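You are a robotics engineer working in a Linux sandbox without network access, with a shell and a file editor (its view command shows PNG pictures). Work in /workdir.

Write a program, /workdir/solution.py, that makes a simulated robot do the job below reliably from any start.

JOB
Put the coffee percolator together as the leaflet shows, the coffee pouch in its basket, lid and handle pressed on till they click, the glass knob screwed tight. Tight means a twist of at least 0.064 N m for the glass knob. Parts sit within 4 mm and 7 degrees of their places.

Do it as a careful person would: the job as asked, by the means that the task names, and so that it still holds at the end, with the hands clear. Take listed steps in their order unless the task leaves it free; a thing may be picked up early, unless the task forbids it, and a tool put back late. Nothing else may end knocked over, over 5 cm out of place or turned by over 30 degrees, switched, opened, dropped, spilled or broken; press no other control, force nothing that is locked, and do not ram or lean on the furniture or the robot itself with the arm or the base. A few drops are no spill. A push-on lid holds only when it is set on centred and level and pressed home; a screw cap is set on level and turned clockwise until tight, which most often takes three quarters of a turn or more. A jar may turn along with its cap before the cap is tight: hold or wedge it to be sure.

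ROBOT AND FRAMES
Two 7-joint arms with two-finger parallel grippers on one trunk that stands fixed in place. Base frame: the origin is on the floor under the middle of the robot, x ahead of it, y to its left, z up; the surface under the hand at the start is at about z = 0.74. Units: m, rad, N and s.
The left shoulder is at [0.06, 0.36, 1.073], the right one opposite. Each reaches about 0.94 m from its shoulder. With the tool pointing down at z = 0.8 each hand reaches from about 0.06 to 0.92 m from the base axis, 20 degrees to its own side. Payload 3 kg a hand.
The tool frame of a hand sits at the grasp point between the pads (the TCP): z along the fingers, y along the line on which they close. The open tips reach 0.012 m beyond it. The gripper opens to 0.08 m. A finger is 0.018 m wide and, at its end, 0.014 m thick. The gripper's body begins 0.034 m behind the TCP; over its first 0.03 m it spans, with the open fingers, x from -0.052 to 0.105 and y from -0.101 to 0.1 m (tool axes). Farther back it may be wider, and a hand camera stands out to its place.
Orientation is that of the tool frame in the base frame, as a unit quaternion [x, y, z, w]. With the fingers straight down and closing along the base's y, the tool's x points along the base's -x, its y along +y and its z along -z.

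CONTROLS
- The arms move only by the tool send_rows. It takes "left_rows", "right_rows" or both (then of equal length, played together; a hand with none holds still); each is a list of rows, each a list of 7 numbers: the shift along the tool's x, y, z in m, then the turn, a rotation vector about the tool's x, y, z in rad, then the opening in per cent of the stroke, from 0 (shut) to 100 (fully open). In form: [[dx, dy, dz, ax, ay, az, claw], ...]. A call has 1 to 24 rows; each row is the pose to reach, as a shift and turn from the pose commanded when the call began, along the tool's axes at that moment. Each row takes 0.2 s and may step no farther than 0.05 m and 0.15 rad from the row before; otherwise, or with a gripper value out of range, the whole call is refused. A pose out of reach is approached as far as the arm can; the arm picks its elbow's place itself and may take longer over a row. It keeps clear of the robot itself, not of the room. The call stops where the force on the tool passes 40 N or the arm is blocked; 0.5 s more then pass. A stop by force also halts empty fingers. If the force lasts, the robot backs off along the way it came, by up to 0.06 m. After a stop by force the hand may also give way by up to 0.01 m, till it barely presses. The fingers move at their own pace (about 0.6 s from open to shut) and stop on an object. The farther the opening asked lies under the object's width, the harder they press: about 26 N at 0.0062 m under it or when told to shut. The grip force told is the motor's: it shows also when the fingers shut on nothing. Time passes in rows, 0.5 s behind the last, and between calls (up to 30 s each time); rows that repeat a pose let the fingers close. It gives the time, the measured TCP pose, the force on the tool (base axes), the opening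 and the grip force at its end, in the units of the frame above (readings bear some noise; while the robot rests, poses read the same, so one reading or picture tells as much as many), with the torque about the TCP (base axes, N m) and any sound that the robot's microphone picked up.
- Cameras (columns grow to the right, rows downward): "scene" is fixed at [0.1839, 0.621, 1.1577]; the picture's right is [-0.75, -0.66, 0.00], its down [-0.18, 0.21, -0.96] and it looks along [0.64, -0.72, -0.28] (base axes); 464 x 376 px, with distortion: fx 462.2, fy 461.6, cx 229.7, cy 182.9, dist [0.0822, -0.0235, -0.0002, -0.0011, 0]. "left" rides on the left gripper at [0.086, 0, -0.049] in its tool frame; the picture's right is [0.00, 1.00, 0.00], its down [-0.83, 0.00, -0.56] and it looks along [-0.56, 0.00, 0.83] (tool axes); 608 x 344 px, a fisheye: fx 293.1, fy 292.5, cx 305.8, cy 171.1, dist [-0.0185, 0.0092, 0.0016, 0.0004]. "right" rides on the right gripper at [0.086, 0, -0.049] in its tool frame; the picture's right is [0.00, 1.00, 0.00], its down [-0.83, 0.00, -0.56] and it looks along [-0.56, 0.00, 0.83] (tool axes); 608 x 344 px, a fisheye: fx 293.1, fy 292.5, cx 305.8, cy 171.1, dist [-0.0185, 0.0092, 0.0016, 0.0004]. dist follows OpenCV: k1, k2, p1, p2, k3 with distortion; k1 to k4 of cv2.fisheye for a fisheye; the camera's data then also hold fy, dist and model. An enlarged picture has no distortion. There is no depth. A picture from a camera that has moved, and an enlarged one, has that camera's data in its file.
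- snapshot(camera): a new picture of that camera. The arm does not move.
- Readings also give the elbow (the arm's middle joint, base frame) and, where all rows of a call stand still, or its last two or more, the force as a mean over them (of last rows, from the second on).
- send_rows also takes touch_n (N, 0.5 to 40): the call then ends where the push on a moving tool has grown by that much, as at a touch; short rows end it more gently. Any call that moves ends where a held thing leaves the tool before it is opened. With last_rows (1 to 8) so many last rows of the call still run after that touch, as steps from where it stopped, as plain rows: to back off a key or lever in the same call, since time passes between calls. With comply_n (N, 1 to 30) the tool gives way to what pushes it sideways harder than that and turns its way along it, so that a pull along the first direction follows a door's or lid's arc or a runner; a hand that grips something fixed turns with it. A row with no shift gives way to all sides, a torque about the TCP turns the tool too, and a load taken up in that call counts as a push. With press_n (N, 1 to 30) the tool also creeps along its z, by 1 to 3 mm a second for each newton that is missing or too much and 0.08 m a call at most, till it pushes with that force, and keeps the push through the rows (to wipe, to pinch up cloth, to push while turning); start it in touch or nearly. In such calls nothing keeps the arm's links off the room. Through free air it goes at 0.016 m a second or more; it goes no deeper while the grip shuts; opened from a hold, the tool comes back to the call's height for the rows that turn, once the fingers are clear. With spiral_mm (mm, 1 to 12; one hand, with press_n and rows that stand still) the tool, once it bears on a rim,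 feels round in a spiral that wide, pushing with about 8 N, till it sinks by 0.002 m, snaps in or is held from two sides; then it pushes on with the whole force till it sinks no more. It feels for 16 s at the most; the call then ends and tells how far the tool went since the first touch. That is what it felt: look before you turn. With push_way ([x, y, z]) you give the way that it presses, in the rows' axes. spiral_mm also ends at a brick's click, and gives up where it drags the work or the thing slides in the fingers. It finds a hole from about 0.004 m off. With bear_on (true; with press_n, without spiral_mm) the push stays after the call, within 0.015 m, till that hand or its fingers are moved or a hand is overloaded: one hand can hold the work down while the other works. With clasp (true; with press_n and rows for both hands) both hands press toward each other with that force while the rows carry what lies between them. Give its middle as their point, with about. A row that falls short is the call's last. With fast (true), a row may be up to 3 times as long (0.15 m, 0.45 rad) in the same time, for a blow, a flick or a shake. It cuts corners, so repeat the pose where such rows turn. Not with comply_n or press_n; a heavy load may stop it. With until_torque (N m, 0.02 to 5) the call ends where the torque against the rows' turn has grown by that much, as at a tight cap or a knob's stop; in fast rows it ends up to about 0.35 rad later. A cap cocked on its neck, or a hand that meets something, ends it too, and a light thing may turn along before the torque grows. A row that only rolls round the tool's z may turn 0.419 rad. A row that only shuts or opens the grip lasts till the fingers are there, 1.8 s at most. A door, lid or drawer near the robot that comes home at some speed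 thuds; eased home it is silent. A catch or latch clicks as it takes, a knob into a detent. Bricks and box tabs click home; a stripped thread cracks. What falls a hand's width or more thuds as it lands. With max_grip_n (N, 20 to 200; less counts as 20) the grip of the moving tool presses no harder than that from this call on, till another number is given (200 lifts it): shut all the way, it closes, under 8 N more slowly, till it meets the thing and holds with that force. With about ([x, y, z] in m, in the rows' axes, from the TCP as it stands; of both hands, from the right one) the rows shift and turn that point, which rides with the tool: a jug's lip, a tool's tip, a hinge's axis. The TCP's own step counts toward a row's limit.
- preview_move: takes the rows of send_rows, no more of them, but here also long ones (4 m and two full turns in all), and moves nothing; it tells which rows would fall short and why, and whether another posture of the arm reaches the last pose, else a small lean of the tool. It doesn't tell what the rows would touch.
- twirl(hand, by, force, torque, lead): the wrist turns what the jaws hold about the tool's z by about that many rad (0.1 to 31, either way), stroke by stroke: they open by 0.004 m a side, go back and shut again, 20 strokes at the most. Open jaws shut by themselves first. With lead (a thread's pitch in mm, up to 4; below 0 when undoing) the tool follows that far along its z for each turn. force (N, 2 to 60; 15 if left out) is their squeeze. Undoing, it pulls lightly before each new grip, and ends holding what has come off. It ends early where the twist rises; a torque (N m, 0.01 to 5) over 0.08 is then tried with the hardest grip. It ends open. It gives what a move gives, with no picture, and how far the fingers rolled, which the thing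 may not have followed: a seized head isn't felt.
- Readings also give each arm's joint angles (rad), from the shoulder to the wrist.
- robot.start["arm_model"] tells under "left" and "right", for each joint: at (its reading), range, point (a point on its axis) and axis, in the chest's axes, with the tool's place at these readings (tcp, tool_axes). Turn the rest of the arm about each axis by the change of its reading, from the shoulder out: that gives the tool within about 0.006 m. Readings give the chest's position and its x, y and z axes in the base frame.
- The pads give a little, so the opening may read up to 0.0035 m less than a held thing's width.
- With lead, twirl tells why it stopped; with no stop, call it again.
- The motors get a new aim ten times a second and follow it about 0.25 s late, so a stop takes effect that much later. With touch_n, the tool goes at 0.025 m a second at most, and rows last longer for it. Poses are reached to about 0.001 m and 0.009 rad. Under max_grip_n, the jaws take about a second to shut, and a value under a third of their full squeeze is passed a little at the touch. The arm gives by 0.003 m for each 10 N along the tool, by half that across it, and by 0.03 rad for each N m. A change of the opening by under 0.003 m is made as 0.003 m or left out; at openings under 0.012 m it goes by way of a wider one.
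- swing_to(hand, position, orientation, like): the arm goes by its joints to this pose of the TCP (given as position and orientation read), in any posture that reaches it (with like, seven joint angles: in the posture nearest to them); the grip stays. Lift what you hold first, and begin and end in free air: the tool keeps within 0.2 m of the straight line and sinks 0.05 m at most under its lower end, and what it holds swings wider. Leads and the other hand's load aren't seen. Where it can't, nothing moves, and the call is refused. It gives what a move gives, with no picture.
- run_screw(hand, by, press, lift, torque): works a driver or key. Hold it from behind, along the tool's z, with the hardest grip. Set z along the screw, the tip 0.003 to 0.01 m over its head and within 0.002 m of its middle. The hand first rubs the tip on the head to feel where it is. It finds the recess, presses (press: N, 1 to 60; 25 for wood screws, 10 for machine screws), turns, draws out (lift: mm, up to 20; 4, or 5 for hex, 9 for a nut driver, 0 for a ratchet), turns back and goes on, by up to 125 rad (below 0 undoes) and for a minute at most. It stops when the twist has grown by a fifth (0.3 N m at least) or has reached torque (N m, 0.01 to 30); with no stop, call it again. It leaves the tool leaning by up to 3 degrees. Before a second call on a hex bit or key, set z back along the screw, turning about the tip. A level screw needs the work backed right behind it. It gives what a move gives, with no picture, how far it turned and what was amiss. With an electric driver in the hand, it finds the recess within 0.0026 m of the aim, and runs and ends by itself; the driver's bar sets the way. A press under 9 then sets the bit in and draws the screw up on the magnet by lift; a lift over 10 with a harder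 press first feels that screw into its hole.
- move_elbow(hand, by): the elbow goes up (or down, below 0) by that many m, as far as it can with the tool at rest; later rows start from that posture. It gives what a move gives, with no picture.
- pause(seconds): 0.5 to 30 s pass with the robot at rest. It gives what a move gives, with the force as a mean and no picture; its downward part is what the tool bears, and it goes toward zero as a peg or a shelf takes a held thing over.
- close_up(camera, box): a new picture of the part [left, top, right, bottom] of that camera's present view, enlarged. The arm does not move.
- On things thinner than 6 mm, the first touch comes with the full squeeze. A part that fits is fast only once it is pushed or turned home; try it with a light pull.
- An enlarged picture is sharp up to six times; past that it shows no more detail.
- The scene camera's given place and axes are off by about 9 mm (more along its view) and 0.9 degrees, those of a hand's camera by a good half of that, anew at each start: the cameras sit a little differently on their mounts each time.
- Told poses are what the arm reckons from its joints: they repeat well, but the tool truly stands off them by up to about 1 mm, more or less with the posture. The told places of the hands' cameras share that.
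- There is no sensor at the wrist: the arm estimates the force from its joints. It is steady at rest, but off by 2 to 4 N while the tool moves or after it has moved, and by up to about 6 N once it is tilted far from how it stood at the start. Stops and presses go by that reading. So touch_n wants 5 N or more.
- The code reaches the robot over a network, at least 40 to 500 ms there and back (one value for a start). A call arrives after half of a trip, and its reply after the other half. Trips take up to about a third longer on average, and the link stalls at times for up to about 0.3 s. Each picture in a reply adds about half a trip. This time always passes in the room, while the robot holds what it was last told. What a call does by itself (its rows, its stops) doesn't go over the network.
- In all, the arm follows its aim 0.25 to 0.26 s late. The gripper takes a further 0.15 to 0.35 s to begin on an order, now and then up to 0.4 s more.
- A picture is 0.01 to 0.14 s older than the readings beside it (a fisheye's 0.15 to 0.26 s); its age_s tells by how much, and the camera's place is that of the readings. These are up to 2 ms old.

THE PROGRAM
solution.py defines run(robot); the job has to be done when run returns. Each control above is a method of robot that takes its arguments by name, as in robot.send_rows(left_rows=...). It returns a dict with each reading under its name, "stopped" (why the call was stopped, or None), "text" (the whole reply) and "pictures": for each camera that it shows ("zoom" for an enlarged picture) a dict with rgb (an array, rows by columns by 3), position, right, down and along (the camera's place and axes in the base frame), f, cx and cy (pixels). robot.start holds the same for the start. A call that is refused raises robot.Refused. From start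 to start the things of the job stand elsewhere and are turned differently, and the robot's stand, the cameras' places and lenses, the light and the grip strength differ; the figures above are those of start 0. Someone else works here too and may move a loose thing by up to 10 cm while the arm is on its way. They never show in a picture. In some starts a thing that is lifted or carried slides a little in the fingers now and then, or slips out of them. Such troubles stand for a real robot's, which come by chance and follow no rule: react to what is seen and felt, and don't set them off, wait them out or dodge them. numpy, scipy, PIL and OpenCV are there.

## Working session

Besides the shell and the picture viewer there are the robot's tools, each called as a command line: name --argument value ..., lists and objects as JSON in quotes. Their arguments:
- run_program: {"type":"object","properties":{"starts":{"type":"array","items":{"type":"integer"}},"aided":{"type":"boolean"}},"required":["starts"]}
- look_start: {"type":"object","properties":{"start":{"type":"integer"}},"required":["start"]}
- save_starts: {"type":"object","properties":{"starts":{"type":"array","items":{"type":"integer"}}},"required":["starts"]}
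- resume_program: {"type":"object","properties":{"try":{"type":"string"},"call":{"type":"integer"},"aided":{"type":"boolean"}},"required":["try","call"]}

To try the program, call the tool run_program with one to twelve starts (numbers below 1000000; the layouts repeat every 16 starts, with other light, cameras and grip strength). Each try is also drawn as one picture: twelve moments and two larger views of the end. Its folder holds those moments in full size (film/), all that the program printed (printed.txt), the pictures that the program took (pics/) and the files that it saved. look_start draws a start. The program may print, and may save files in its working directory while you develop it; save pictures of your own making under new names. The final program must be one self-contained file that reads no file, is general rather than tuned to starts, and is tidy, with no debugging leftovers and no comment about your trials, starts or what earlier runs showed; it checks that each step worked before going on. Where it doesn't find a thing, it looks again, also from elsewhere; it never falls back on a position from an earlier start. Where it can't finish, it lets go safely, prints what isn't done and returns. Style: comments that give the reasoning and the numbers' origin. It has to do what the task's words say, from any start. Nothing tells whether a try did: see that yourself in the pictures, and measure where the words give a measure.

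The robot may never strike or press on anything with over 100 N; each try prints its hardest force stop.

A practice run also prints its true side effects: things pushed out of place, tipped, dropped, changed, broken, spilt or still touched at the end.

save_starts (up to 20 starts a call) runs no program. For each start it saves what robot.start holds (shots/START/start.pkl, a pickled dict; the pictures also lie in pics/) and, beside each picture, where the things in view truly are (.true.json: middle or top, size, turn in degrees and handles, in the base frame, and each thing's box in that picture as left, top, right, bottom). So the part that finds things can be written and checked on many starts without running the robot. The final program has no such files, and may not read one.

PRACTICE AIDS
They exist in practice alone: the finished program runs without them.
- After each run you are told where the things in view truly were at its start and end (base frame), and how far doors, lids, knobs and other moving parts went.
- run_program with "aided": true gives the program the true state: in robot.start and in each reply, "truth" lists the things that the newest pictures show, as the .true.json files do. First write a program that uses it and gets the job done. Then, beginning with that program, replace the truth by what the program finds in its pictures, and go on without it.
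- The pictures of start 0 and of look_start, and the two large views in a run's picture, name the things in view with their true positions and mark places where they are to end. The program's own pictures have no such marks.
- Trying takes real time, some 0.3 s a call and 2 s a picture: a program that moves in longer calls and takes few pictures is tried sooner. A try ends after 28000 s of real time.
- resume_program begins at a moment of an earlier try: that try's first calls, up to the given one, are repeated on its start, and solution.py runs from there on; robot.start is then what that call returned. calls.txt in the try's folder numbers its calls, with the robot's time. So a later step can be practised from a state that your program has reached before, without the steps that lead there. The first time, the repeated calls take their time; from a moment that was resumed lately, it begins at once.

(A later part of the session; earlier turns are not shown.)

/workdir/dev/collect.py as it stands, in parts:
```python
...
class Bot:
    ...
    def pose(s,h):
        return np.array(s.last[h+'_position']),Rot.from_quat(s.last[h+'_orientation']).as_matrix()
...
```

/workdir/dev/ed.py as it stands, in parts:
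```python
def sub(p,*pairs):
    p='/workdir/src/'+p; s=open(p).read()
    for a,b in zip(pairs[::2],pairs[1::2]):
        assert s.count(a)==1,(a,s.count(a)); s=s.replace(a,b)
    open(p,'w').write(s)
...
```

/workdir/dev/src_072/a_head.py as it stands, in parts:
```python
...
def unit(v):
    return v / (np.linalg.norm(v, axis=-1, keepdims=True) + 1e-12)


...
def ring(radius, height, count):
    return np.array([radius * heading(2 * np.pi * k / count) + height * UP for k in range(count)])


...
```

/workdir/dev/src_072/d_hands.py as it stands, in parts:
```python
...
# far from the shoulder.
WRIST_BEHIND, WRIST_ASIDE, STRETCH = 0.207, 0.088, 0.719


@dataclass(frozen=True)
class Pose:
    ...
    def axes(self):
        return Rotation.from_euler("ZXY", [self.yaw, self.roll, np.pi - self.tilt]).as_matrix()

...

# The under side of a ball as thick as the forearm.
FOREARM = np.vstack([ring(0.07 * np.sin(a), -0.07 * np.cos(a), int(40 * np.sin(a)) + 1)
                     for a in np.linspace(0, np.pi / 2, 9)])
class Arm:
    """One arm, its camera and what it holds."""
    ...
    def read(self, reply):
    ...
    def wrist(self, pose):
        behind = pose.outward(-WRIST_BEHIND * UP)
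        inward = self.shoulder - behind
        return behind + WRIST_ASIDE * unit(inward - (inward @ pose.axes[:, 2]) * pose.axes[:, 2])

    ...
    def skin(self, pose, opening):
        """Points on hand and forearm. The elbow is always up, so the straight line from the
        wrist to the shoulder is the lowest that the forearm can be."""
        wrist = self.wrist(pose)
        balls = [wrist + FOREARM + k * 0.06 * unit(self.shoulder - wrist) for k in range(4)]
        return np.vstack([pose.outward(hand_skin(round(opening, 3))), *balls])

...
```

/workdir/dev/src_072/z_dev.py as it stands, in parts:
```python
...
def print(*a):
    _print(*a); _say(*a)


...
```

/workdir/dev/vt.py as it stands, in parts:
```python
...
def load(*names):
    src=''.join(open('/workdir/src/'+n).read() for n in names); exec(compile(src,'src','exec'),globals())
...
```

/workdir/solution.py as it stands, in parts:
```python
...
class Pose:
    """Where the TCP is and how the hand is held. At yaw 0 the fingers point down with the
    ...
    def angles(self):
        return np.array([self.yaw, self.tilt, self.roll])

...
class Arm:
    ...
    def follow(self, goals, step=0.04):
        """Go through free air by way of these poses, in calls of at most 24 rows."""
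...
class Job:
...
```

```bash
cd /workdir && cat src/z_dev.py | sed -n 1,146p; grep -l "leant" runs/*/printed.txt | head -30; grep -l "met something" runs/*/printed.txt
```

```text
# ======================================================================== development hooks
import time as _time, traceback as _tb, sys as _sys, pickle as _pickle
np.set_printoptions(precision=4, suppress=True, linewidth=170)
_S = dict(truth={}, calls=0, clock=0.0, n=0, last=None, log=[], surveys=[])
_NAMES = {id(p.shape): p for p in (POT, *STEPS)}


class _Proxy:
    def __init__(self, robot):
        self._r, self.start, self.Refused = robot, robot.start, robot.Refused
        self._take(robot.start)

    def _take(self, r):
        for t in r.get('truth') or []:
            _S['truth'][t['name']] = t
        _S['clock'] = r.get('clock', _S['clock'])

    def __getattr__(self, name):
        def call(**kw):
            _S['calls'] += 1
            r = getattr(self._r, name)(**kw)
            self._take(r)
            heard = [l for l in r['text'].split('\n') if l.startswith('heard')]
            opts = {k: v for k, v in kw.items() if not k.endswith('rows')}
            if name == 'send_rows' and (heard or r['stopped'] or opts):
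                h = 'left' if 'left_rows' in kw else 'right'
                _say('  send', h[0], opts, np.array(r[h + '_position']), 'F', r[h + '_force'], 'w', r[h + '_width'], *heard, (r['stopped'] or '')[:60])
            elif name == 'swing_to':
                _say('  swing', kw['hand'], _S.get('joints', {}).get(kw['hand']), r['stopped'] or '')
            elif heard:
                _say('  ', name, *heard)
            _S['joints'] = {h: r.get(h + '_joint angles') for h in ('left', 'right')}
            return r
        return call


def _say(*a):
    _print('[%d %.0fs]' % (_S['calls'], _S['clock']), *a, file=_OUT, flush=True)


_print, _OUT = print, open('dev.txt', 'w')


def print(*a):
    _print(*a); _say(*a)


def _true(part):
    for n, t in _S['truth'].items():
        if n.endswith(part.name) and 'burner' not in n:
            return t


_locate = locate


def locate(views, shape, place, spans, lean=0.0, screens=()):
    r = _locate(views, shape, place, spans, lean, screens)
    who = _sys._getframe(1).f_code.co_name
    if who == 'calibrate':
        return r
    if who in ('<genexpr>', '<listcomp>'):
        who = _sys._getframe(2).f_code.co_name
    if who == 'measure_load' and r.match < 0.6:
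        return r
    part = _NAMES.get(id(shape)); name = part.name if part else 'pin'; t = part and _true(part); err = ''
    if t:
        c = np.array(t['centre']) + (0.002 * heading(np.radians(t['yaw'])) if part is POT else 0)
        err = 'err %s tilt %s' % (np.round((middle(part, r) - c) / MM, 1), t['tilt'])
        a = [a for a in _S['job'].arms if a.part is part]
        if a and who == 'measure_load':
            err += ' TRUE-vs-grip(tool) %s' % np.round((a[0].pose.inward(c) - middle(part, a[0].hold)) / MM, 1)
    _say('  see', who, name, 'm%.2f' % r.match, 'at', r.foot, 'moved', np.round((r.foot - place.foot) / MM, 1), 'lean %.1f' % np.degrees(np.arccos(min(1, r.axis @ place.axis))), err)
    v = views[0]; im = v.picture['rgb'].copy()
    P, W = visible_edges(v, shape, r, 7 * v.pixel_size(r.foot), screens)
    if len(P):
        f, n, s = v.nearest_edges(P, W, max(1.8, shape.rough / v.pixel_size(r.foot)))
        for u, ss in zip(v.pixels(P), s):
            cv2.circle(im, tuple(np.round(u * 16).astype(int).tolist()), 14, (0, 255, 0) if ss > .25 else (255, 0, 0), -1, cv2.LINE_AA, 4)
    cv2.putText(im, '%d %s %s %.2f' % (_S['calls'], who, name, r.match), (4, 22), 0, 0.7, (255, 255, 0), 2)
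    _S['n'] += 1
    cv2.imwrite('see_%03d_%03d_%s_%s.jpg' % (_S['calls'], _S['n'], who, name), im[..., ::-1])
    _S['log'].append(dict(call=_S['calls'], who=who, name=name, place=(place.foot, place.axis), found=(r.foot, r.axis, r.match), truth=t,
                          arms={a.name: (a.pose.position, a.pose.angles(), a.width, a.mount, a.part and a.part.name, a.hold and (a.hold.foot, a.hold.axis)) for a in _S['job'].arms},
                          arm=_S.get('arm'), pot=_S['job'].table.places[POT].foot if POT in _S['job'].table.places else None, yaw=_S['job'].table.yaw))
    return r


def _wrap(cls, name, before=None, after=None):
    f = getattr(cls, name)

    def g(self, *a, **k):
        if before: before(self, *a, **k)
        r = f(self, *a, **k)
        if after: after(self, r, *a, **k)
        return r
    setattr(cls, name, g)


def _desc(g):
    return 'None' if g is None else '%s%s tilt%.0f roll%.0f yaw%.0f cost%.1f' % (g.arm.name, '' if g.direct else '*', *np.degrees([g.pose.tilt, g.pose.roll, g.pose.yaw]), g.cost)


_wrap(Arm, 'zoom', before=lambda s, *a: _S.update(arm=s.name))
def _surveyed(s, r, views):
    bad = ['WRONG %s true %s' % (p.name, _true(p)['centre']) for p in (POT, *STEPS) if p not in s.fitted and _true(p)
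           and (p not in s.places or gap(middle(p, s.places[p]), _true(p)['centre']) > 0.02)]
    _say('survey', len(views), *bad, 'front %.3f yaw %.0f' % (s.front, np.degrees(s.yaw)), *['%s %.2f (%.3f,%.3f)%s' % (p.name[:3], q.match, *middle(p, q)[:2], ' LIES' * bool(q.lies() and p is not HANDLE)) for p, q in s.places.items()])
    _S['surveys'].append(dict(call=_S['calls'], fitted=[p.name for p in s.fitted], truth=dict(_S['truth']), views=[v.note for v in views]))


_wrap(Table, 'survey', after=_surveyed)
_wrap(Arm, 'zoom', after=lambda s, v, *a: setattr(v, 'note', (_S['calls'], s.pose.position, s.pose.angles(), s.width, s.mount)))
_wrap(Job, 'calibrate', after=lambda s, r, arm: _say('calibrated', arm.name, np.round(arm.mount * 1e3, 1), s.table.places[POT].foot, 'miss %.2f' % (_S['miss'] * 1e3)))
_wrap(Job, 'pick', after=lambda s, r, part, *a, **k: _say('picked', part.name, _desc(r), 'hold', np.round(r.arm.hold.foot * 1e3, 1)))
_wrap(Job, 'set_down', after=lambda s, r, arm, *a: _say('set down at', arm.pose.position))
_wrap(Job, 'fit', before=lambda s, part: _say('=== FIT', part.name))
_wrap(Job, 'lower', after=lambda s, r, arm, seat, entry, end, *a: _say('lowered: left %.1f (entry %.1f end %.1f)' % (r * 1e3, entry * 1e3, end * 1e3), 'xy off', np.round((arm.held().foot - seat)[:2] * 1e3, 2), 'hold', np.round(arm.hold.foot * 1e3, 1), np.round(arm.hold.axis, 3)))
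_wrap(Job, 'is_seated', after=lambda s, r, arm, part: _say('seated', part.name, r, _true(part) and {k: _true(part)[k] for k in ('centre', 'tilt', 'foot_top_z')}))
_wrap(Arm, 'settle', before=lambda s, *a: _S.update(c0=_S['calls']), after=lambda s, r, goal, *a: _say('  settled in', _S['calls'] - _S['c0'], np.round((s.pose.position - goal.position) * 1e3, 2), np.round((s.pose.angles() - goal.angles()) * 1e3, 1)))
_calibrate, _pot_yaw = calibrate, pot_yaw


def calibrate(*a):
    r = _calibrate(*a); _S['miss'] = r[2]
    return r


def pot_yaw(*a):
    r = _pot_yaw(*a); t = _true(POT)
    _say('  pot yaw %.0f' % np.degrees(r), t and t['yaw'])
    return r


def run(robot):
    t0 = _time.time()
    try:
        _S['job'] = Job(_Proxy(robot))
        _S['job'].run()
    except Exception:
        print(_tb.format_exc()[-1500:])
    _pickle.dump(_S['log'], open('log.pkl', 'wb')); _pickle.dump(_S['surveys'], open('surveys.pkl', 'wb'))
    _say('FINAL', *['%s %s t%s' % (p.name, _true(p)['centre'], _true(p)['tilt']) for p in (POT, *STEPS) if _true(p)])
    _say('END real %.0fs cpu %.0fs' % (_time.time() - t0, _time.process_time()))
runs/074_start325/printed.txt
runs/026_start10/printed.txt
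runs/035_start34/printed.txt
runs/039_start34/printed.txt
runs/040_start22/printed.txt
runs/053_start210/printed.txt
runs/073_start325/printed.txt
```

```bash
cd /workdir && cat > dev/fk.py <<'EOF'
import pickle, numpy as np
from scipy.spatial.transform import Rotation
START = pickle.load(open('/workdir/shots/0/start.pkl','rb'))
def fk(model, q, chest=np.array([0,0,1.073])):
    pts=np.array(model['point'],float); ax=np.array(model['axis'],float); tcp=np.array(model['tcp'],float)
    for i,(a,b) in enumerate(zip(model['at'],q)):
        R=Rotation.from_rotvec(ax[i]/np.linalg.norm(ax[i])*(b-a)); p=pts[i].copy()
        pts[i+1:]=p+R.apply(pts[i+1:]-p) if i<6 else pts[i+1:]
        if i<6: ax[i+1:]=R.apply(ax[i+1:])
        tcp=p+R.apply(tcp-p)
    return pts+chest, ax, tcp+chest
if __name__=='__main__':
    np.set_printoptions(precision=3,suppress=True)
    m=START['arm_model']['right']; print(m)
    pts,ax,tcp=fk(m,[0.328, 1.271, 0.276, 0.925, -0.496, 0.674, 0.51]); print(pts,ax,tcp,sep='\n')
    import sys; sys.path.insert(0,'/workdir'); import solution as S
    class R: start=START
    arm=S.Arm(R,'right'); arm.read({'right_position':[0.8039, 0.0206, 0.7734],'right_orientation':[-0.101, 0.981, 0.024, 0.164],'right_width':.03,'text':''})
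    print('model wrist',arm.wrist(arm.pose), arm.pose)
    rim=np.array([0.632,0.062,0.878])+S.ring(0.048,0,72)
    w=pts[5]; d=rim-w; k=np.linalg.norm(d,axis=1).argmin(); print('nearest rim',d[k],np.linalg.norm(d[k]))
    along=d@ax[5]; rad=np.linalg.norm(d-np.outer(along,ax[5]),axis=1); k=rad.argmin(); print('along axis 6',along[k],'radial',rad[k])
    for k in range(0,72,6): print(k, round(along[k],3), round(rad[k],3), round(d[k]@ax[4],3))
EOF
python3 dev/fk.py
```

```text
{'at': [0.06353, -0.13404, 0.08046, 2.33665, 0.01414, 0.93916, 0.13561], 'range': [[-2.86234, 2.86234], [-1.72788, 1.72788], [-2.86234, 2.86234], [0.10472, 3.03687], [-2.86234, 2.86234], [-0.57596, 3.12414], [-3.64774, 2.07694]], 'point': [[0.06, -0.36, 0.0], [0.06, -0.36, 0.0], [0.0179, -0.3627, 0.3132], [0.0988, -0.3509, 0.3242], [0.4539, -0.3014, 0.1638], [0.4539, -0.3014, 0.1638], [0.541, -0.2895, 0.0567]], 'axis': [[0.0, 0.0, 1.0], [-0.0636, 0.998, 0.0], [-0.1333, -0.0085, 0.991], [-0.1428, 0.9897, -0.0107], [0.7993, 0.109, -0.5909], [-0.1345, 0.9909, 0.0007], [-0.0006, 0.0007, -1.0]], 'slides': [False, False, False, False, False, False, False], 'tcp': [0.5409, -0.2894, -0.0433], 'tool_axes': [[-1.0, 0.0006, 0.0006], [0.0006, 1.0, 0.0007], [-0.0006, 0.0007, -1.0]]}
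[[ 0.06  -0.36   1.073]
 [ 0.06  -0.36   1.073]
 [ 0.346 -0.263  1.166]
 [ 0.361 -0.234  1.09 ]
 [ 0.676 -0.053  0.942]
 [ 0.676 -0.053  0.942]
 [ 0.772  0.013  0.866]]
[[ 0.     0.     1.   ]
 [-0.322  0.947  0.   ]
 [ 0.904  0.308  0.295]
 [-0.386  0.885  0.26 ]
 [ 0.689  0.464 -0.556]
 [-0.631  0.761 -0.147]
 [ 0.316  0.081 -0.945]]
[0.804 0.021 0.772]
model wrist [ 0.666 -0.038  0.941] Pose(position=array([0.804, 0.021, 0.773]), yaw=np.float64(0.2075336197098352), tilt=np.float64(0.3327429178242127), roll=np.float64(0.013959978794175543))
nearest rim [-0.028  0.07  -0.064] 0.09834034938944018
along axis 6 0.15779051868644742 radial 0.041495748931099724
0 0.094 0.092 0.092
6 0.116 0.099 0.098
12 0.141 0.095 0.094
18 0.161 0.081 0.081
24 0.171 0.061 0.061
30 0.169 0.046 0.041
36 0.155 0.042 0.025
42 0.132 0.046 0.019
48 0.108 0.049 0.023
54 0.088 0.052 0.036
60 0.078 0.062 0.056
66 0.08 0.077 0.076
```

```bash
cd /workdir && grep -h "forearm\|blocked" runs/*/dev.txt | cut -c1-220 | head -20; grep -c "" /dev/null; grep -l "forearm\|blocked" runs/*/dev.txt
cat src/[a-y]_*.py > solution.py; cat >> solution.py <<'EOF'

import pickle
def run(robot):
    job = Job(robot); out = []
    def note(arm, cams):
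        for cam in cams:
            r = robot.snapshot(camera=cam) if cam != 'scene' else robot.close_up(camera='scene', box=[0, 0, 464, 376])
            q = robot.pause(seconds=0.5)
            out.append(dict(arm=arm.name, cam=cam, pic=list(r['pictures'].values())[0], q=q[arm.name + '_joint angles'], pose=(arm.pose.position, arm.pose.angles()), model=robot.start['arm_model'][arm.name]))
    for arm, other in ((job.right, job.left), (job.left, job.right)):
        other.follow([Pose(np.array([0.35, 0.5 * other.side, 1.25]), 0.0)])
        for p in ((0.62, -0.15, 0.97), (0.55, 0.12, 0.97)) if arm is job.right else ((0.62, -0.15, 0.97), (0.78, 0.2, 1.0)):
            arm.follow([Pose(np.array([p[0], p[1], 1.02]), 0.0), Pose(np.array(p), 0.0)])
            note(arm, ['scene'])
        arm.follow([Pose(np.array([0.5, 0.3 * arm.side, 1.1]), 0.0)])
    pickle.dump(out, open('arm.pkl', 'wb'))
EOF
```

```text
[13 570s]   send r {} [ 0.7061 -0.2967  0.8329] F [-1.0, 0.3, 0.0] w 0.0309 stopped in row 16 (right hand): the arm was blocked (forearm
<run_path>.Mishap: the right arm stopped: stopped in row 16 (right hand): the arm was blocked (forearm on something outside); the commanded pose is now the measured one
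[31 621s]   send r {} [ 0.7394 -0.3009  0.8105] F [-0.8, 0.0, -0.3] w 0.0307 stopped in row 10 (right hand): the arm was blocked (forearm
<run_path>.Mishap: the right arm stopped: stopped in row 10 (right hand): the arm was blocked (forearm on something outside); the commanded pose is now the measured one
0
runs/036_start34/dev.txt
runs/038_start34/dev.txt
```

resume_program --try "073_start329" --call 1

```text
start 329: the program crashed; ended at 1 s after 0 calls; force stops 0; side effects: none; picture: runs/075_start329/film.png
truly, at the start (base frame, m): percolator pot middle [0.788, 0.045, 0.809], turned -9.0 degrees; pump stem middle [0.828, -0.211, 0.811], turned -37.0 degrees; basket spring middle [0.792, 0.174, 0.749], turned -135.0 degrees; coffee basket middle [0.717, 0.289, 0.76], turned -127.0 degrees; coffee pouch middle [0.622, 0.029, 0.753], turned -172.0 degrees; spreader plate middle [0.617, -0.071, 0.748], turned -87.0 degrees; percolator lid middle [0.67, -0.409, 0.756], turned 93.0 degrees; glass knob middle [0.794, -0.382, 0.756], turned -103.0 degrees; wooden handle middle [0.697, -0.196, 0.753], turned 131.0 degrees
truly, at the end (base frame, m): percolator pot middle [0.788, 0.045, 0.809], turned -9.0 degrees; pump stem middle [0.828, -0.211, 0.811], turned -37.0 degrees; basket spring middle [0.792, 0.174, 0.749], turned -135.0 degrees; coffee basket middle [0.717, 0.289, 0.76], turned -127.0 degrees; coffee pouch middle [0.622, 0.029, 0.753], turned -172.0 degrees; spreader plate middle [0.617, -0.071, 0.748], turned -87.0 degrees; percolator lid middle [0.67, -0.409, 0.756], turned 93.0 degrees; glass knob middle [0.794, -0.382, 0.756], turned -103.0 degrees; wooden handle middle [0.697, -0.196, 0.753], turned 131.0 degrees
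Traceback (most recent call last):
  File "solution.py", line 1865, in run
    job = Job(robot); out = []
  File "solution.py", line 1248, in __init__
    self.arms = self.left, self.right = Arm(robot, "left"), Arm(robot, "right")
                                        ~~~^^^^^^^^^^^^^^^
  File "solution.py", line 662, in __init__
    self.lens = robot.start["pictures"][name]
                ~~~~~~~~~~~~~~~~~~~~~~~^^^^^^
KeyError: 'left'
```

```bash
cd /workdir && cp dev/solution_072.py solution.py; ls runs | tail -1; ls runs/$(ls runs | tail -1) runs/$(ls runs | tail -1)/pics
```

```text
075_start329
runs/075_start329:
calls.txt
film
film.png
printed.txt
solution.pyls: cannot access 'runs/075_start329/pics': No such file or directory
```

```bash
cd /workdir && cp runs/075_start329/solution.py solution.py && python3 - <<'EOF'
s=open('solution.py').read()
s=s.replace("    job = Job(robot); out = []","    robot.start['pictures'] = {c: robot.snapshot(camera=c)['pictures'][c] for c in ('left', 'right')}\n    job = Job(robot); out = []")
s=s.replace(", model=robot.start['arm_model'][arm.name]","")
open('solution.py','w').write(s)
EOF
```

```text
(no output)
```

resume_program --try "073_start329" --call 1

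```text
start 329: the program ran to its end; ended at 29 s after 18 calls; force stops 0; side effects: none; picture: runs/076_start329/film.png
truly, at the start (base frame, m): percolator pot middle [0.788, 0.045, 0.809], turned -9.0 degrees; pump stem middle [0.828, -0.211, 0.811], turned -37.0 degrees; basket spring middle [0.792, 0.174, 0.749], turned -135.0 degrees; coffee basket middle [0.717, 0.289, 0.76], turned -127.0 degrees; coffee pouch middle [0.622, 0.029, 0.753], turned -172.0 degrees; spreader plate middle [0.617, -0.071, 0.748], turned -87.0 degrees; percolator lid middle [0.67, -0.409, 0.756], turned 93.0 degrees; glass knob middle [0.794, -0.382, 0.756], turned -103.0 degrees; wooden handle middle [0.697, -0.196, 0.753], turned 131.0 degrees
truly, at the end (base frame, m): percolator pot middle [0.788, 0.045, 0.809], turned -9.0 degrees; pump stem middle [0.828, -0.211, 0.811], turned -37.0 degrees; basket spring middle [0.792, 0.174, 0.749], turned -135.0 degrees; coffee basket middle [0.717, 0.289, 0.76], turned -127.0 degrees; coffee pouch middle [0.622, 0.029, 0.753], turned -172.0 degrees; spreader plate middle [0.617, -0.071, 0.748], turned -87.0 degrees; percolator lid middle [0.67, -0.409, 0.756], turned 93.0 degrees; glass knob middle [0.794, -0.382, 0.756], turned -103.0 degrees; wooden handle middle [0.697, -0.196, 0.753], turned 131.0 degrees
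```

```bash
cd /workdir && cp solution.py dev/x_arm.py; cp dev/solution_072.py solution.py; R=$(ls runs | tail -1); ls runs/$R runs/$R/pics; cat > dev/armshow.py <<'EOF'
import sys,pickle,numpy as np,cv2
sys.path[:0]=['/workdir','/workdir/dev']; from fk import *
out=pickle.load(open(f'/workdir/runs/{sys.argv[1]}/arm.pkl','rb')); ims=[]
for o in out:
    p=o['pic']; im=p['rgb'].copy()[...,::-1].copy(); k=1.4; im=cv2.resize(im,None,fx=k,fy=k,interpolation=cv2.INTER_CUBIC)
    A=np.array([p['right'],p['down'],p['along']])
    def px(P):
        c=A@(P-np.array(p['position'])); return k*(np.array([p['cx'],p['cy']])+p['f']*c[:2]/c[2]), k*p['f']/c[2]
    pts,ax,tcp=fk(START['arm_model'][o['arm']],o['q']); w=pts[5]
    def ball(P,r,col):
        u,s=px(P); cv2.circle(im,tuple(int(x) for x in u),max(2,int(r*s)),col,1,cv2.LINE_AA)
    ball(tcp,0,(0,0,255)); ball(w,0,(0,0,255)); ball(w,0.07,(0,0,255))
    ball(w+0.08*ax[5],0.055,(0,255,0)); ball(w+0.08*ax[5],0,(0,255,0))
    for d in (0.06,0.12,0.18): ball(w+0.08*ax[5]-d*ax[4],0.045,(0,255,255))
    ims.append(im); print(o['arm'],np.round(w,3),np.round(ax[5],2),np.round(p['position'],2))
cv2.imwrite('/tmp/a.png',np.vstack([np.hstack(ims[:2]),np.hstack(ims[2:])]))
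EOF
python3 dev/armshow.py $R
```

```text
runs/076_start329:
arm.pkl
calls.txt
film
film.png
pics
printed.txt
solution.py

runs/076_start329/pics:
002_left.json
002_left.png
003_right.json
003_right.png
007_zoom.json
007_zoom.png
010_zoom.json
010_zoom.png
017_zoom.json
017_zoom.png
020_zoom.json
020_zoom.png
right [ 0.538 -0.183  1.178] [-0.38  0.92  0.  ] [0.41 1.09 1.32]
right [0.494 0.052 1.177] [-0.76  0.65  0.  ] [0.41 1.09 1.32]
left [ 0.564 -0.083  1.176] [ 0.76  0.65 -0.  ] [0.41 1.09 1.32]
left [0.696 0.226 1.207] [0.3  0.95 0.  ] [0.41 1.09 1.32]
```

View /tmp/a.png

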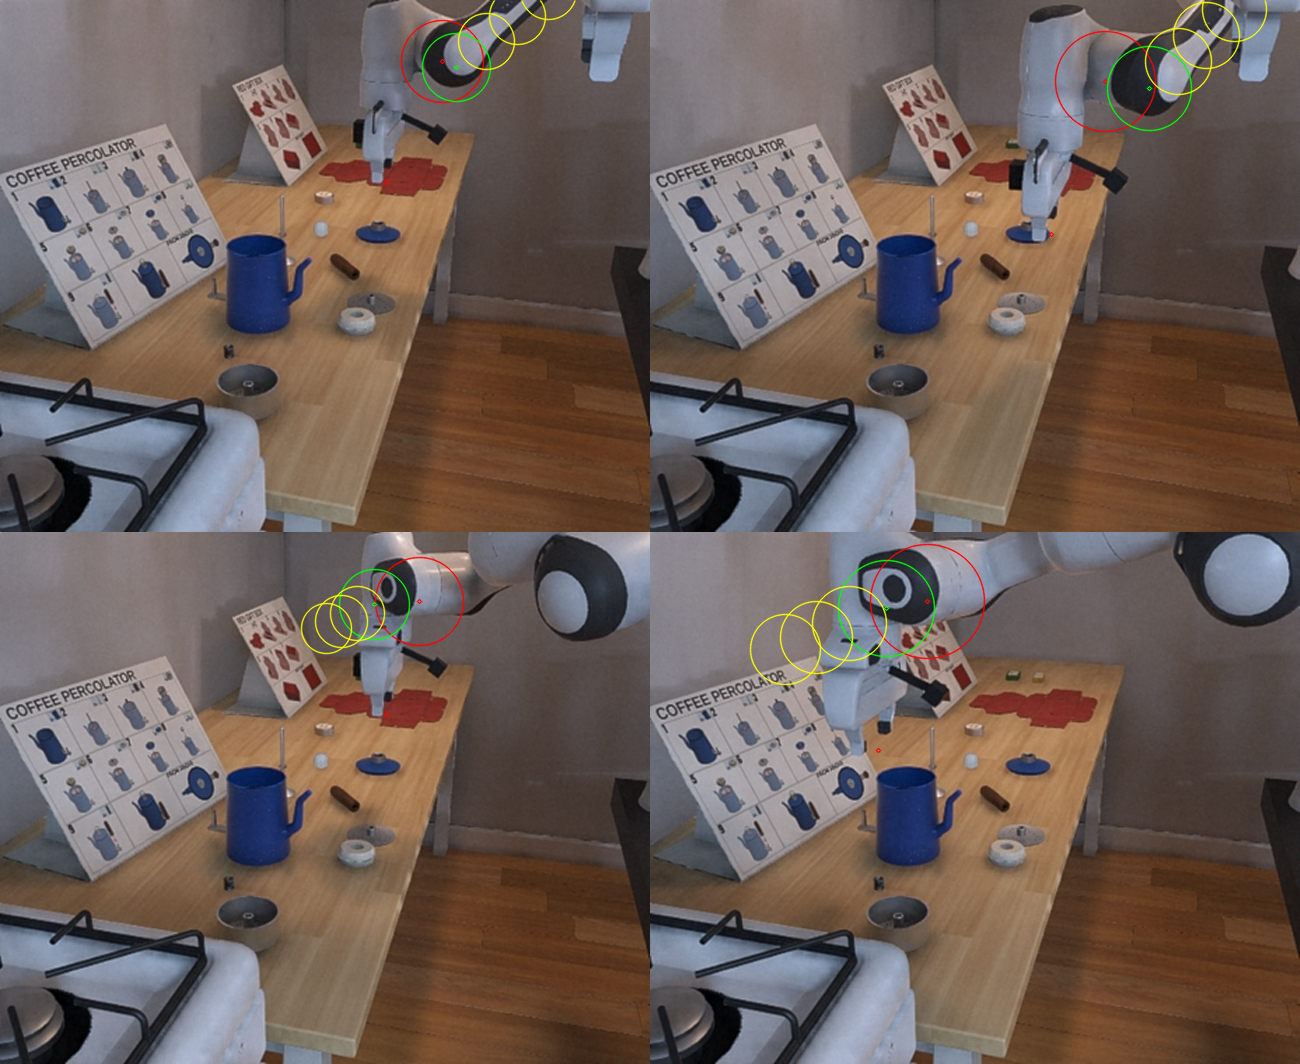

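```bash
cd /workdir && cat dev/plansim.py; cat dev/ed.py; nproc; sed -n 215,280p src/d_hands.py
```

```text
"""plansim.py first last [mode]: the planner with perfect sight and moves. mode: plain | worker | slip | random"""
exec(open('/workdir/dev/vt.py').read())
WALLS=pickle.load(open('/workdir/dev/walls.pkl','rb'))
def leaflet(x,y): return np.array([x+.06,y,.99])+grid((.06,.17,0),.006)
def free(world,part,place,margin=.008):
    sk=part.shape.surface(place) if part is not POT else None
    w=copy(world); w.places={**world.places,part:place}; sk=w.skin(part)
    low=sk[sk[:,2]<TABLE+.01]
    return low[:,0].min()>.535 and -.58<place.foot[1]<.37 and Relief(world.without(part).obstacles(),margin).headroom(sk)>-.001
def inreach(part,place,arms,r=.86): return min(gap(middle(part,place),a.shoulder) for a in arms)<r
class SimArm(Arm):
    def follow(s,goals,step=0):
        for g in goals: assert s.spare_reach(g)>0, ('reach',g)
        s.pose=goals[-1]
    def settle(s,g,t): s.pose=g
    def feel(s,z,**k): s.pose=replace(s.pose,position=at_height(s.pose.position,z))
    def set_jaws(s,o,**k): s.opening=o; s.width=o
    def grip(s,part,place,skin,span): s.opening=0; s.note_grip(part,place,skin,span); del s.job.world.places[part]
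    def release(s):
        w=s.job.world.after(s,s.pose); s.job.world.places,s.job.world.yaw=w.places,w.yaw; s.job.out.append('->%s(%.2f,%.2f)'%(s.part.name[:3],*middle(s.part,w.places[s.part])[:2])); Arm.release(s)
    def rest(s): pass
    def unwind(s): pass
_route=Table.route; HITS=[]
def route(t,arm,goal):
    r=_route(t,arm,goal); rel=Relief(t.obstacles(),0.0); worst=1
    for a,b in zip(r[:-1],r[1:]):
        for p in a.way_to(b,.012): worst=min(worst,rel.headroom(arm.body(p)))
    if worst<.004: HITS.append('HIT%.0f(%s)'%(worst*1e3,arm.part and arm.part.name))
    return r
Table.route=route
class Sim(Job):
    def __init__(s,seed,mode):
        s.robot=type('R',(),dict(Refused=KeyboardInterrupt)); s.rng=rng=np.random.default_rng(seed); s.out=[]; s.picks=0
        s.arms=s.left,s.right=[SimArm(FakeRobot,h) for h in('left','right')]
        for a in s.arms: a.job=s
        s.troubles=(Mishap,); s.table=Table(s.arms); s.world=w=Table(s.arms); w.front=.53; w.fitted=s.table.fitted
        T=layout(seed); w.walls=WALLS.get(seed%16,leaflet(.95,0))
        if mode=='random':
            w.walls=leaflet(rng.uniform(.9,.97),rng.uniform(-.1,.1))
            Y=dict(pot=(-.36,.05),stem=(-.22,.22),spring=(-.17,.28),basket=(0,.31),pouch=(-.02,.34),plate=(-.45,-.07),lid=(-.47,-.25),knob=(-.53,-.1),handle=(-.55,-.03))
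            for p in (POT,*STEPS):
                while 1:
                    c=np.array([rng.uniform(.66,.79) if p is POT else rng.uniform(.57,.9),rng.uniform(*Y[p.name]),0]); w.yaw=rng.uniform(-3,3) if p is POT else w.yaw
                    q=resting_places(p,False); q=q[rng.integers(len(q))].moved(c+TABLE*UP)
                    if free(w,p,q,.03) and inreach(p,q,s.arms,.8 if p is POT else .86): w.places[p]=q; break
        else:
            for p in (POT,*STEPS): w.places[p]=at_rest(p,tplace(p,T))
            w.yaw=tplace(POT,T).match
        allp=(POT,*STEPS)
        s.moves={allp[k] for k in rng.integers(9,size=2)} if mode in('worker','random') else set()
        s.slips={STEPS[k] for k in rng.integers(8,size=2)} if mode in('slip','random') else set()
        s.potmove=STEPS[rng.integers(8)] if mode in ('worker','random') and rng.random()<.3 else None
        s.far=mode=='far'
        if s.far: s.moves=set(w.outliers())
    def measure_load(s,arm): pass
    def set_down(s,arm,*a):
        for p in s.table.places:
            if p is not POT and gap(s.table.places[p].foot,s.world.places[p].foot)>.02:
                s.world.places[p]=s.table.places[p]; s.out.append('RAKED %s(%.2f,%.2f)'%(p.name[:3],*middle(p,s.world.places[p])[:2]))
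        Job.set_down(s,arm,*a)
    def worker(s,part):
        for _ in range(200*s.far):
            q=s.world.places[part].moved(s.rng.uniform(.05,.1)*heading(s.rng.uniform(0,7)))
            if free(s.world,part,q,.015) and not inreach(part,q,s.arms,.876) and middle(part,q)[0]<.93:
                s.world.places[part]=q; s.out.append('MOVED %s(%.3f,%.3f)d%.3f'%(part.name[:3],*middle(part,q)[:2],s.world.distance(middle(part,q)))); raise Mishap('moved')
        for _ in range(200):
            q=s.world.places[part].moved(s.rng.uniform(.06,.1)*heading(s.rng.uniform(0,7)))
            if free(s.world,part,q) and inreach(part,q,s.arms):
                s.world.places[part]=q; s.out.append('MOVED %s(%.2f,%.2f)'%(part.name[:3],*middle(part,q)[:2])); raise Mishap('moved')
    def search(s,*parts):
        s.table.places,s.table.yaw,s.table.walls,s.table.front={p:replace(q,match=1.) for p,q in s.world.places.items()},s.world.yaw,s.world.walls,.53; return True
    def calibrate(s,arm):
        if POT in s.moves: s.moves.discard(POT); s.worker(POT)
        g=gap(arm.shoulder,s.world.places[POT].foot)
        if g>.87: raise Mishap('calib')
        if g>.8: s.out.append('FARCAL%.2f'%g)
        arm.calibrated=True
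    def find(s,arm,part):
        if part in s.moves: s.moves.discard(part); s.worker(part)
        s.table.places[part]=s.world.places[part]; return s.table.places[part]
    def pick(s,part,**k):
        g=Job.pick(s,part,**k); s.picks+=1; s.out.append('%s:%s%s%.0f'%(part.name[:3],g.arm.name[0],'' if g.direct else '*',g.cost)); return g
    def thread(s,arm):
        part=arm.part
        assert arm.works_at(s.world.places[POT]) or part is HANDLE, 'no work'
        if part in s.slips:
            s.slips.discard(part)
            for _ in range(500):
                a=s.rng.random(); c=at_height(a*arm.taken.position+(1-a)*s.world.places[POT].foot,TABLE)+s.rng.normal(0,.025,3)*[1,1,0]
                q=resting_places(part,True); q=q[0 if s.rng.random()<.3 else s.rng.integers(len(q))].moved(c)
                if free(s.world,part,q,.001) and inreach(part,q,s.arms,.88): break
            s.world.places[part]=q; arm.part=None; s.out.append('SLIP %s(%.2f,%.2f)%s'%(part.name[:3],*middle(part,q)[:2],'L%.0f'%np.degrees(bearing(q.axis)) if q.lies() else '')); raise Mishap('slip')
        arm.part=None
    put_lid=put_knob=put_handle=thread
    def screw(s,arm):
        if s.world.room()<.115: s.out.append('SWEPT')
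        s.world.yaw=s.table.yaw=HANDLE_YAW
    def is_seated(s,arm,part): return True
    def fit(s,part):
        if part is s.potmove: s.potmove=None; s.worker(POT)
        Job.fit(s,part)
if __name__=='__main__':
    import builtins
    for seed in range(int(sys.argv[1]),int(sys.argv[2])):
        j=Sim(seed,sys.argv[3] if len(sys.argv)>3 else 'plain'); t0=time.time(); msgs=[]
        print=lambda t: msgs.append(t)
        try: j.run()
        except Exception as e:
            import traceback; msgs.append('CRASH '+traceback.format_exc()[-400:])
        tr=[m for m in msgs[:-1] if m not in('Trouble: moved.','Trouble: slip.')]
        builtins.print(seed,'OK' if 'put together' in msgs[-1] else 'FAIL '+msgs[-1],j.picks,'%.0fs'%(time.time()-t0),*j.out[:45],*sorted(set(tr)),*HITS,flush=True); HITS.clear()
def sub(p,*pairs):
    p='/workdir/src/'+p; s=open(p).read()
    for a,b in zip(pairs[::2],pairs[1::2]):
        assert s.count(a)==1,(a,s.count(a)); s=s.replace(a,b)
    open(p,'w').write(s)
def between(p,a,b,new):
    p='/workdir/src/'+p; s=open(p).read(); i=s.index(a); j=s.index(b,i) if b else len(s)
    open(p,'w').write(s[:i]+new+s[j:])
2
        """Back to the posture of the start, with the elbow up. The arm picks its elbow's place
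        itself, and over many moves that drifts till a joint is at its end."""
        self.read(self.robot.swing_to(hand=self.name, position=self.pose.position.tolist(),
                                      orientation=Rotation.from_matrix(self.pose.axes).as_quat().tolist(),
                                      like=list(self.robot.start["arm_model"][self.name]["at"])))

    def set_jaws(self, opening, **options):
        self.opening = opening
        self.send([self.pose], **options)

    def grip(self, part, place, skin, span):
        """Shut on the part, which is that wide there. The soft pouch gets the lightest grip."""
        self.set_jaws(0.0, max_grip_n=20 if part is POUCH else 200)
        # By the task the pads give by 3.5 mm, and the pouch gives by a tenth of its width.
        if not -0.0035 - span / 10 < self.width - span < 0.003 or self.width < 0.001:
            raise Mishap(f"the fingers shut on {self.width / MM:.0f} mm, which isn't the {part.name}")
        self.note_grip(part, place, skin, span)

    def note_grip(self, part, place, skin, span):
        self.part, self.taken, self.span = part, self.pose, span
        self.note_hold(place, skin)

    def note_hold(self, place, skin):
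        self.hold, self.load = Place(self.pose.inward(place.foot), place.axis @ self.pose.axes), self.pose.inward(skin)

    def held(self, pose=None):
        """Where the load is, with the hand where it is or at this pose."""
        pose = pose or self.pose
        return Place(pose.outward(self.hold.foot), pose.axes @ self.hold.axis)

    def upright(self, foot, yaw):
        """The pose that holds the part upright with its foot at this point."""
        x, y, z = self.hold.axis
        return Pose(foot, yaw, np.arctan2(-x, -z), np.arcsin(y)).putting(self.hold.foot, foot)

    def release(self):
        self.part = None
        self.set_jaws(gape(self.span))

    # -- pictures

    def zoom(self, box):
        """A view of this box of the camera's picture."""
        picture = self.robot.close_up(camera=self.name, box=[int(edge) for edge in box])["pictures"]["zoom"]
        return View(picture, self.mount, hand_screen(self.pose, self.width))

    def rest(self):
        """A fisheye's picture is up to 0.26 s old and the arm still swings after a move."""
        self.read(self.robot.pause(seconds=0.5))

    def look(self, points, margin):
        """An enlarged picture of these points with a margin round them."""
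        x, y, z = ((self.pose.inward(points) - CAMERA) @ CAMERA_AXES.T).T
        # A fisheye puts a point as far from the picture's middle as its angle from the axis.
        pixels = self.lens["f"] * np.arctan2(np.hypot(x, y), z)[:, None] * unit(np.column_stack([x, y]))
        low, high = pixels.min(axis=0), pixels.max(axis=0)
        size = np.array(self.lens["rgb"].shape[1::-1])
        # Under 29 pixels to each side the picture would be enlarged over six times.
        half = np.clip((high - low).max() / 2 + self.lens["f"] * margin / z.mean(), 29, size.min() / 2)
        centre = np.clip((low + high) / 2 + [self.lens["cx"], self.lens["cy"]], half, size - half)
        return self.zoom([*(centre - half), *(centre + half)])


def gape(span):
    """How far the jaws open round a thing this wide: 8 mm to each side."""
    return min(0.08, span + 0.016)
```

```bash
cd /workdir && sed -n 1,150p src/f_job.py
```

```text
# ------------------------------------------------------------------------------------- job


SEEN = 0.35         # a close look finds at least this share of the edges of a part that is there
SEATED = 0.8        # on the pot it takes more: what lies under a part has up to 0.7 of its edges
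HOVER = 0.07        # from this high over its grip, a part is in the middle of the hand's picture
OVER_POT = 0.99     # the same height for the top of the pot
# What is wished for when a thing is set down, and what will do: how far the parts keep from
# the pot's axis, and how much the next grasp costs.
ROOMS = (0.16, 0.145, 0.13, 0.115, 0.1, 0.0)
LIMITS = (1.3, RELAY, np.inf)
# The right hand brings the handle level from its own side, so the pin is to face that way.
HANDLE_YAW = np.radians(-105)
STROKE = 2.4        # of the wrist on the knob: as much as fits slowly into the rows of one call


def below(z):
    """A screen for all that lies under this height."""
    return lambda points, eye: points[:, 2] < z


class Job:
    def __init__(self, robot):
        self.robot = robot
        self.arms = self.left, self.right = Arm(robot, "left"), Arm(robot, "right")
        self.table = Table(self.arms)
        # numpy raises ValueError where a picture holds nothing to measure.
        self.troubles = (Mishap, robot.Refused, ValueError)

    def clicked(self):
        return self.left.clicked or self.right.clicked

    # -- getting about

    def park(self, arm):
        """Before its shoulder and over everything, out of the other arm's way."""
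        home = Pose(np.array([0.45, 0.43 * arm.side, 1.06]), 0.0)
        if np.linalg.norm(arm.pose.position - home.position) > 0.01:
            arm.follow(self.table.route(arm, home))
            arm.unwind()

    def go(self, arm, goal):
        """To the goal, or as low over it as is clear."""
        self.park(self.left if arm is self.right else self.right)
        arm.follow(self.table.route(arm, goal))

    def descend(self, arm, z):
        """Down to a height at which nothing should be in the way."""
        if arm.pose.position[2] > z + MM:
            arm.feel(z)
        if arm.pose.position[2] > z + 3 * MM:
            raise Mishap(f"the {arm.name} hand met something on its way down")

    def by_nearness(self):
        """The arms, the one nearer to the pot first."""
        return sorted(self.arms, key=lambda arm: gap(arm.shoulder, self.table.places[POT].foot))

    def yaw_at_pot(self, arm, wish, spare=0):
        """The nearest yaw that the hand can take there, with spare steps left to turn clockwise."""
        return min(arm.yaws(self.table.places[POT].foot)[spare:], key=lambda yaw: abs(wrap(yaw - wish)))

    # -- looking

    def search(self, *parts):
        """Look over the whole table, and from other places too till the pot and these parts are
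        found for sure. From 35 cm up, four views that are 23 cm apart show most of it twice."""
        table, views = self.table, []
        for x, shift in ((0.67, 0.0), (0.62, 0.11), (0.70, -0.08)):
            for arm, ys in ((self.left, (0.27, 0.04)), (self.right, (-0.19, -0.42))):
                for y in ys:
                    self.go(arm, arm.within_reach(Pose(np.array([x, y + shift, 1.09]), 0.0, -0.25), 0.02))
                    arm.rest()
                    height, width = arm.lens["rgb"].shape[:2]
                    views.append(arm.zoom([(width - height) / 2, 0, (width + height) / 2, height]))
            table.survey(views)
            if all(part in table.fitted or table.sure_of(part) for part in (POT, *parts)):
                break
        if POT not in table.places:
            raise Mishap("the pot is nowhere to be seen")

    def look_in_pot(self, part):
        """Settle whether the part is in its place. One that slipped may have dropped there."""
        if part not in self.table.fitted:
            self.table.fitted.append(part)
        if self.is_seated(self.by_nearness()[0], part):
            self.table.places.pop(part, None)
        else:
            self.table.fitted.remove(part)

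    def calibrate(self, arm):
        """The cameras sit up to 6 mm off their told places, and the bores leave half a
        millimetre. The pot's rim, seen from all sides and two heights, tells the error."""
        pot, views = self.table.places[POT], []
        for spin, z, x, y in ((0, 1.04, 0, 0.06), (0, 1.04, 0, -0.06), (0, 0.95, 0, 0), (1.4, 0.98, 0.03, 0),
                              (2.8, 0.95, 0, 0), (2.8, 1.04, 0.03, 0), (1.4, 1.04, 0, 0)):
            pose = Pose(at_height(pot.foot, z), arm.azimuth(pot.foot) - arm.side * spin)
            self.go(arm, arm.within_reach(pose.moved(pose.axes @ [x, y, 0]), 0.02))
            arm.rest()
            views.append(arm.look(pot.foot + RIM, 0.012))
        mount, pot, miss = calibrate(views, POT.shape, pot, [below(TABLE + POT.grip)])
        if miss > 1.5 * MM:
            raise Mishap(f"the {arm.name} camera's views of the pot differ by {miss / MM:.0f} mm")
        arm.mount, arm.calibrated, self.table.places[POT] = mount, True, pot

    def find(self, arm, part):
        """Measure a part on the table from where the hand is."""
        place = self.table.places[part]
        arm.rest()
        view = arm.look(part.shape.surface(place), 0.015)
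        if part is POT:
            self.find_pot(view)
            return self.table.places[POT]
        centre, screens = middle(part, place), self.table.without(part).screens()
        spans = (0.015, 0.015, 0.01 if part is STEM and place.lies() else 0.0)

        def best(guesses):
            """In a near tie, as between the two ends of the spring, it lies as was thought."""
            results = [locate([view], part.shape, guess, spans, 0.08 if guess.lies() else 0.0, screens)
                       for guess in guesses]
            return max(results, key=lambda result: result.match + 0.03 * result.axis @ place.axis)

        # From afar, a lying part has ends that look alike and a rough bearing, and the small
        # spring looks the same any way up. Seen as it truly is, it has 0.9 of its edges.
        spins = np.add.outer([0, np.pi], [0, 0.12, -0.12]).ravel() if place.lies() else [0]
        found = best(place.turned(spin, centre) for spin in spins)
        if part is SPRING and found.match < 0.86:
            found = best([found, *(rest.moved(at_height(centre, TABLE)) for rest in resting_places(part, True))])
        # Stray edges pass more easily for those of a rough part, and wood grain for the handle's.
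        if found.match < (0.55 if part in ROUGH else 0.5 if part is HANDLE else SEEN):
            self.table.duds.append((part, place))
            raise Mishap(f"the {part.name} is not where it was seen")
        self.table.places[part] = at_rest(part, found)
        return self.table.places[part]

    def find_pot(self, view, screens=()):
        """Measure the pot by its rim, or by the lid that covers it. The height is left as
        measured: the errors of a view drop out between things that were measured in it."""
        table = self.table
        top = LID if LID in table.fitted else POT
        if KNOB in table.fitted:
            screens = [*screens, KNOB.shape.screen(table.seat(KNOB))]
        found = locate([view], top.shape, table.seat(top), (0.012, 0.012, 2 * MM),
                       screens=[below(TABLE + POT.grip), *screens])
        if found.match < SEEN:
            raise Mishap(f"the {top.name} is not where it was seen")
        table.places[POT] = at_rest(POT, found)
        return Place(found.along(-top.seat), UP)
```

```bash
cd /workdir && head -12 dev/vt.py | cut -c1-200; mkdir -p /tmp/ps && (python3 dev/plansim.py 0 32 plain > /tmp/ps/old_plain.txt 2>&1 & python3 dev/plansim.py 0 32 worker > /tmp/ps/old_worker.txt 2>&1 & sleep 8)
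python3 - <<'EOF'
exec(open('/workdir/dev/ed.py').read())
sub('d_hands.py','''WRIST_BEHIND, WRIST_ASIDE, STRETCH = 0.207, 0.088, 0.719
''','''WRIST_BEHIND, WRIST_ASIDE, STRETCH = 0.207, 0.088, 0.719
# By the pictures the forearm ends in a housing this far beside the wrist, toward the other arm.
HOUSING = 0.08
''',
'''# The under side of a ball as thick as the forearm.
''','''# The under side of a ball as thick as the forearm: its radius of 55 mm, and 15 mm for how the
# wrist shifts with the elbow's place.
''',
'''        balls = [wrist + FOREARM + k * 0.06 * unit(self.shoulder - wrist) for k in range(4)]
''','''        back = unit(self.shoulder - wrist)
        housing = wrist + HOUSING * self.side * unit(np.cross(back, pose.axes[:, 2]))
        balls = [end + FOREARM + k * 0.06 * back for end in (wrist, housing) for k in range(4)]
''')
EOF
./build.sh; sleep 420; wc -l /tmp/ps/*; cut -c1-200 /tmp/ps/old_plain.txt | head -16
```

```text
import sys,pickle,glob,time,re
import numpy as np,cv2
np.set_printoptions(precision=4,suppress=True,linewidth=170)
def load(*names):
    src=''.join(open('/workdir/src/'+n).read() for n in names); exec(compile(src,'src','exec'),globals())
import os
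load(*sorted(f for f in os.listdir('/workdir/src') if re.match(r'[a-y]_.*\.py$',f)))
def draw(view,items,size=608,tag=''):
    k=size/view.picture['rgb'].shape[1]
    im=cv2.resize(view.picture['rgb'],None,fx=k,fy=k,interpolation=cv2.INTER_CUBIC if k>1 else cv2.INTER_AREA)
    for shape,place,*scr in items:
        P,W=visible_edges(view,shape,place,7*view.pixel_size(place.foot)/k,scr[0] if scr else ())
1866 solution.py
  32 /tmp/ps/old_plain.txt
  32 /tmp/ps/old_worker.txt
  64 total
0 OK 11 1s bas:l*10 ->bas(0.65,0.10) pou:l*9 ->pou(0.82,0.26) han:r*12 ->han(0.81,-0.15) ste:l0 spr:l3 bas:l1 pou:l1 pla:r0 lid:r0 kno:r0 han:r1
1 OK 11 2s pot:r1 ->pot(0.70,-0.03) pou:l*8 ->pou(0.81,0.20) lid:r*9 ->lid(0.82,-0.39) ste:r0 spr:l1 bas:l0 pou:l1 pla:r0 lid:r1 kno:r0 han:r0
2 OK 11 30s pot:r1 ->pot(0.65,-0.49) spr:r*13 ->spr(0.77,-0.04) pot:r1 ->pot(0.61,-0.10) ste:l0 spr:r2 bas:l0 pou:l0 pla:r0 lid:r0 kno:r0 han:r0
3 OK 11 4s pot:l1 ->pot(0.70,-0.03) kno:r*9 ->kno(0.82,-0.36) ste:l0 spr:l*9 ->spr(0.60,0.04) spr:l1 bas:l0 pou:l0 pla:r1 lid:r0 kno:r1 han:r0
4 OK 11 4s pot:r0 ->pot(0.61,0.08) ste:l*9 ->ste(0.77,0.03) ste:l1 spr:l0 bas:l1 pou:r*9 ->pou(0.67,-0.04) pou:r0 pla:r0 lid:r0 kno:r0 han:r0
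5 OK 10 2s pot:r1 ->pot(0.63,0.06) spr:r*12 ->spr(0.75,-0.06) ste:l0 spr:r1 bas:l0 pou:l1 pla:r0 lid:r0 kno:r0 han:r0
6 OK 9 1s han:r*9 ->han(0.81,-0.37) ste:r2 spr:l2 bas:l0 pou:l0 pla:r0 lid:r0 kno:r0 han:r1
7 OK 13 7s pot:r1 ->pot(0.70,-0.03) ste:l*8 ->ste(0.81,0.15) ste:l1 bas:l0 ->bas(0.69,0.21) spr:l*12 ->spr(0.61,0.16) spr:l1 bas:l0 pou:l0 pla:r0 lid:r0 kno:r0 han:l*10 ->han(0.60,-0.15) han:r0
8 OK 9 1s spr:r2 ->spr(0.79,-0.16) ste:l0 spr:r1 bas:l0 pou:l2 pla:r0 lid:r0 kno:l0 han:r0
9 OK 9 2s pot:l1 ->pot(0.61,0.16) ste:r1 spr:l1 bas:l0 pou:r0 pla:l0 lid:r0 kno:r0 han:r1
10 OK 9 1s pot:r1 ->pot(0.61,-0.16) ste:l0 spr:l0 bas:l0 pou:l0 pla:r0 lid:r0 kno:r0 han:r2
11 OK 11 2s pot:r0 ->pot(0.61,-0.06) kno:r*8 ->kno(0.82,-0.42) ste:l*10 ->ste(0.77,0.03) ste:l1 spr:r4 bas:l0 pou:l0 pla:r0 lid:r0 kno:r1 han:r0
12 OK 8 0s ste:l0 spr:l0 bas:l0 pou:l0 pla:r0 lid:r0 kno:r1 han:r0
13 OK 10 2s pot:r0 ->pot(0.66,0.01) pou:l*10 ->pou(0.81,0.20) ste:l0 spr:l0 bas:l0 pou:l1 pla:r0 lid:r0 kno:r0 han:r0
14 OK 9 1s pot:r1 ->pot(0.65,0.01) ste:l0 spr:l2 bas:l0 pou:l1 pla:r0 lid:r1 kno:r0 han:r0
15 OK 12 4s pot:r1 ->pot(0.61,-0.16) han:r*15 ->han(0.79,-0.18) ste:l2 spr:r0 bas:l0 pou:l0 pla:r1 lid:r1 kno:r*9 ->kno(0.73,-0.04) kno:r1 han:r*9 ->han(0.80,-0.21) han:r1
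```

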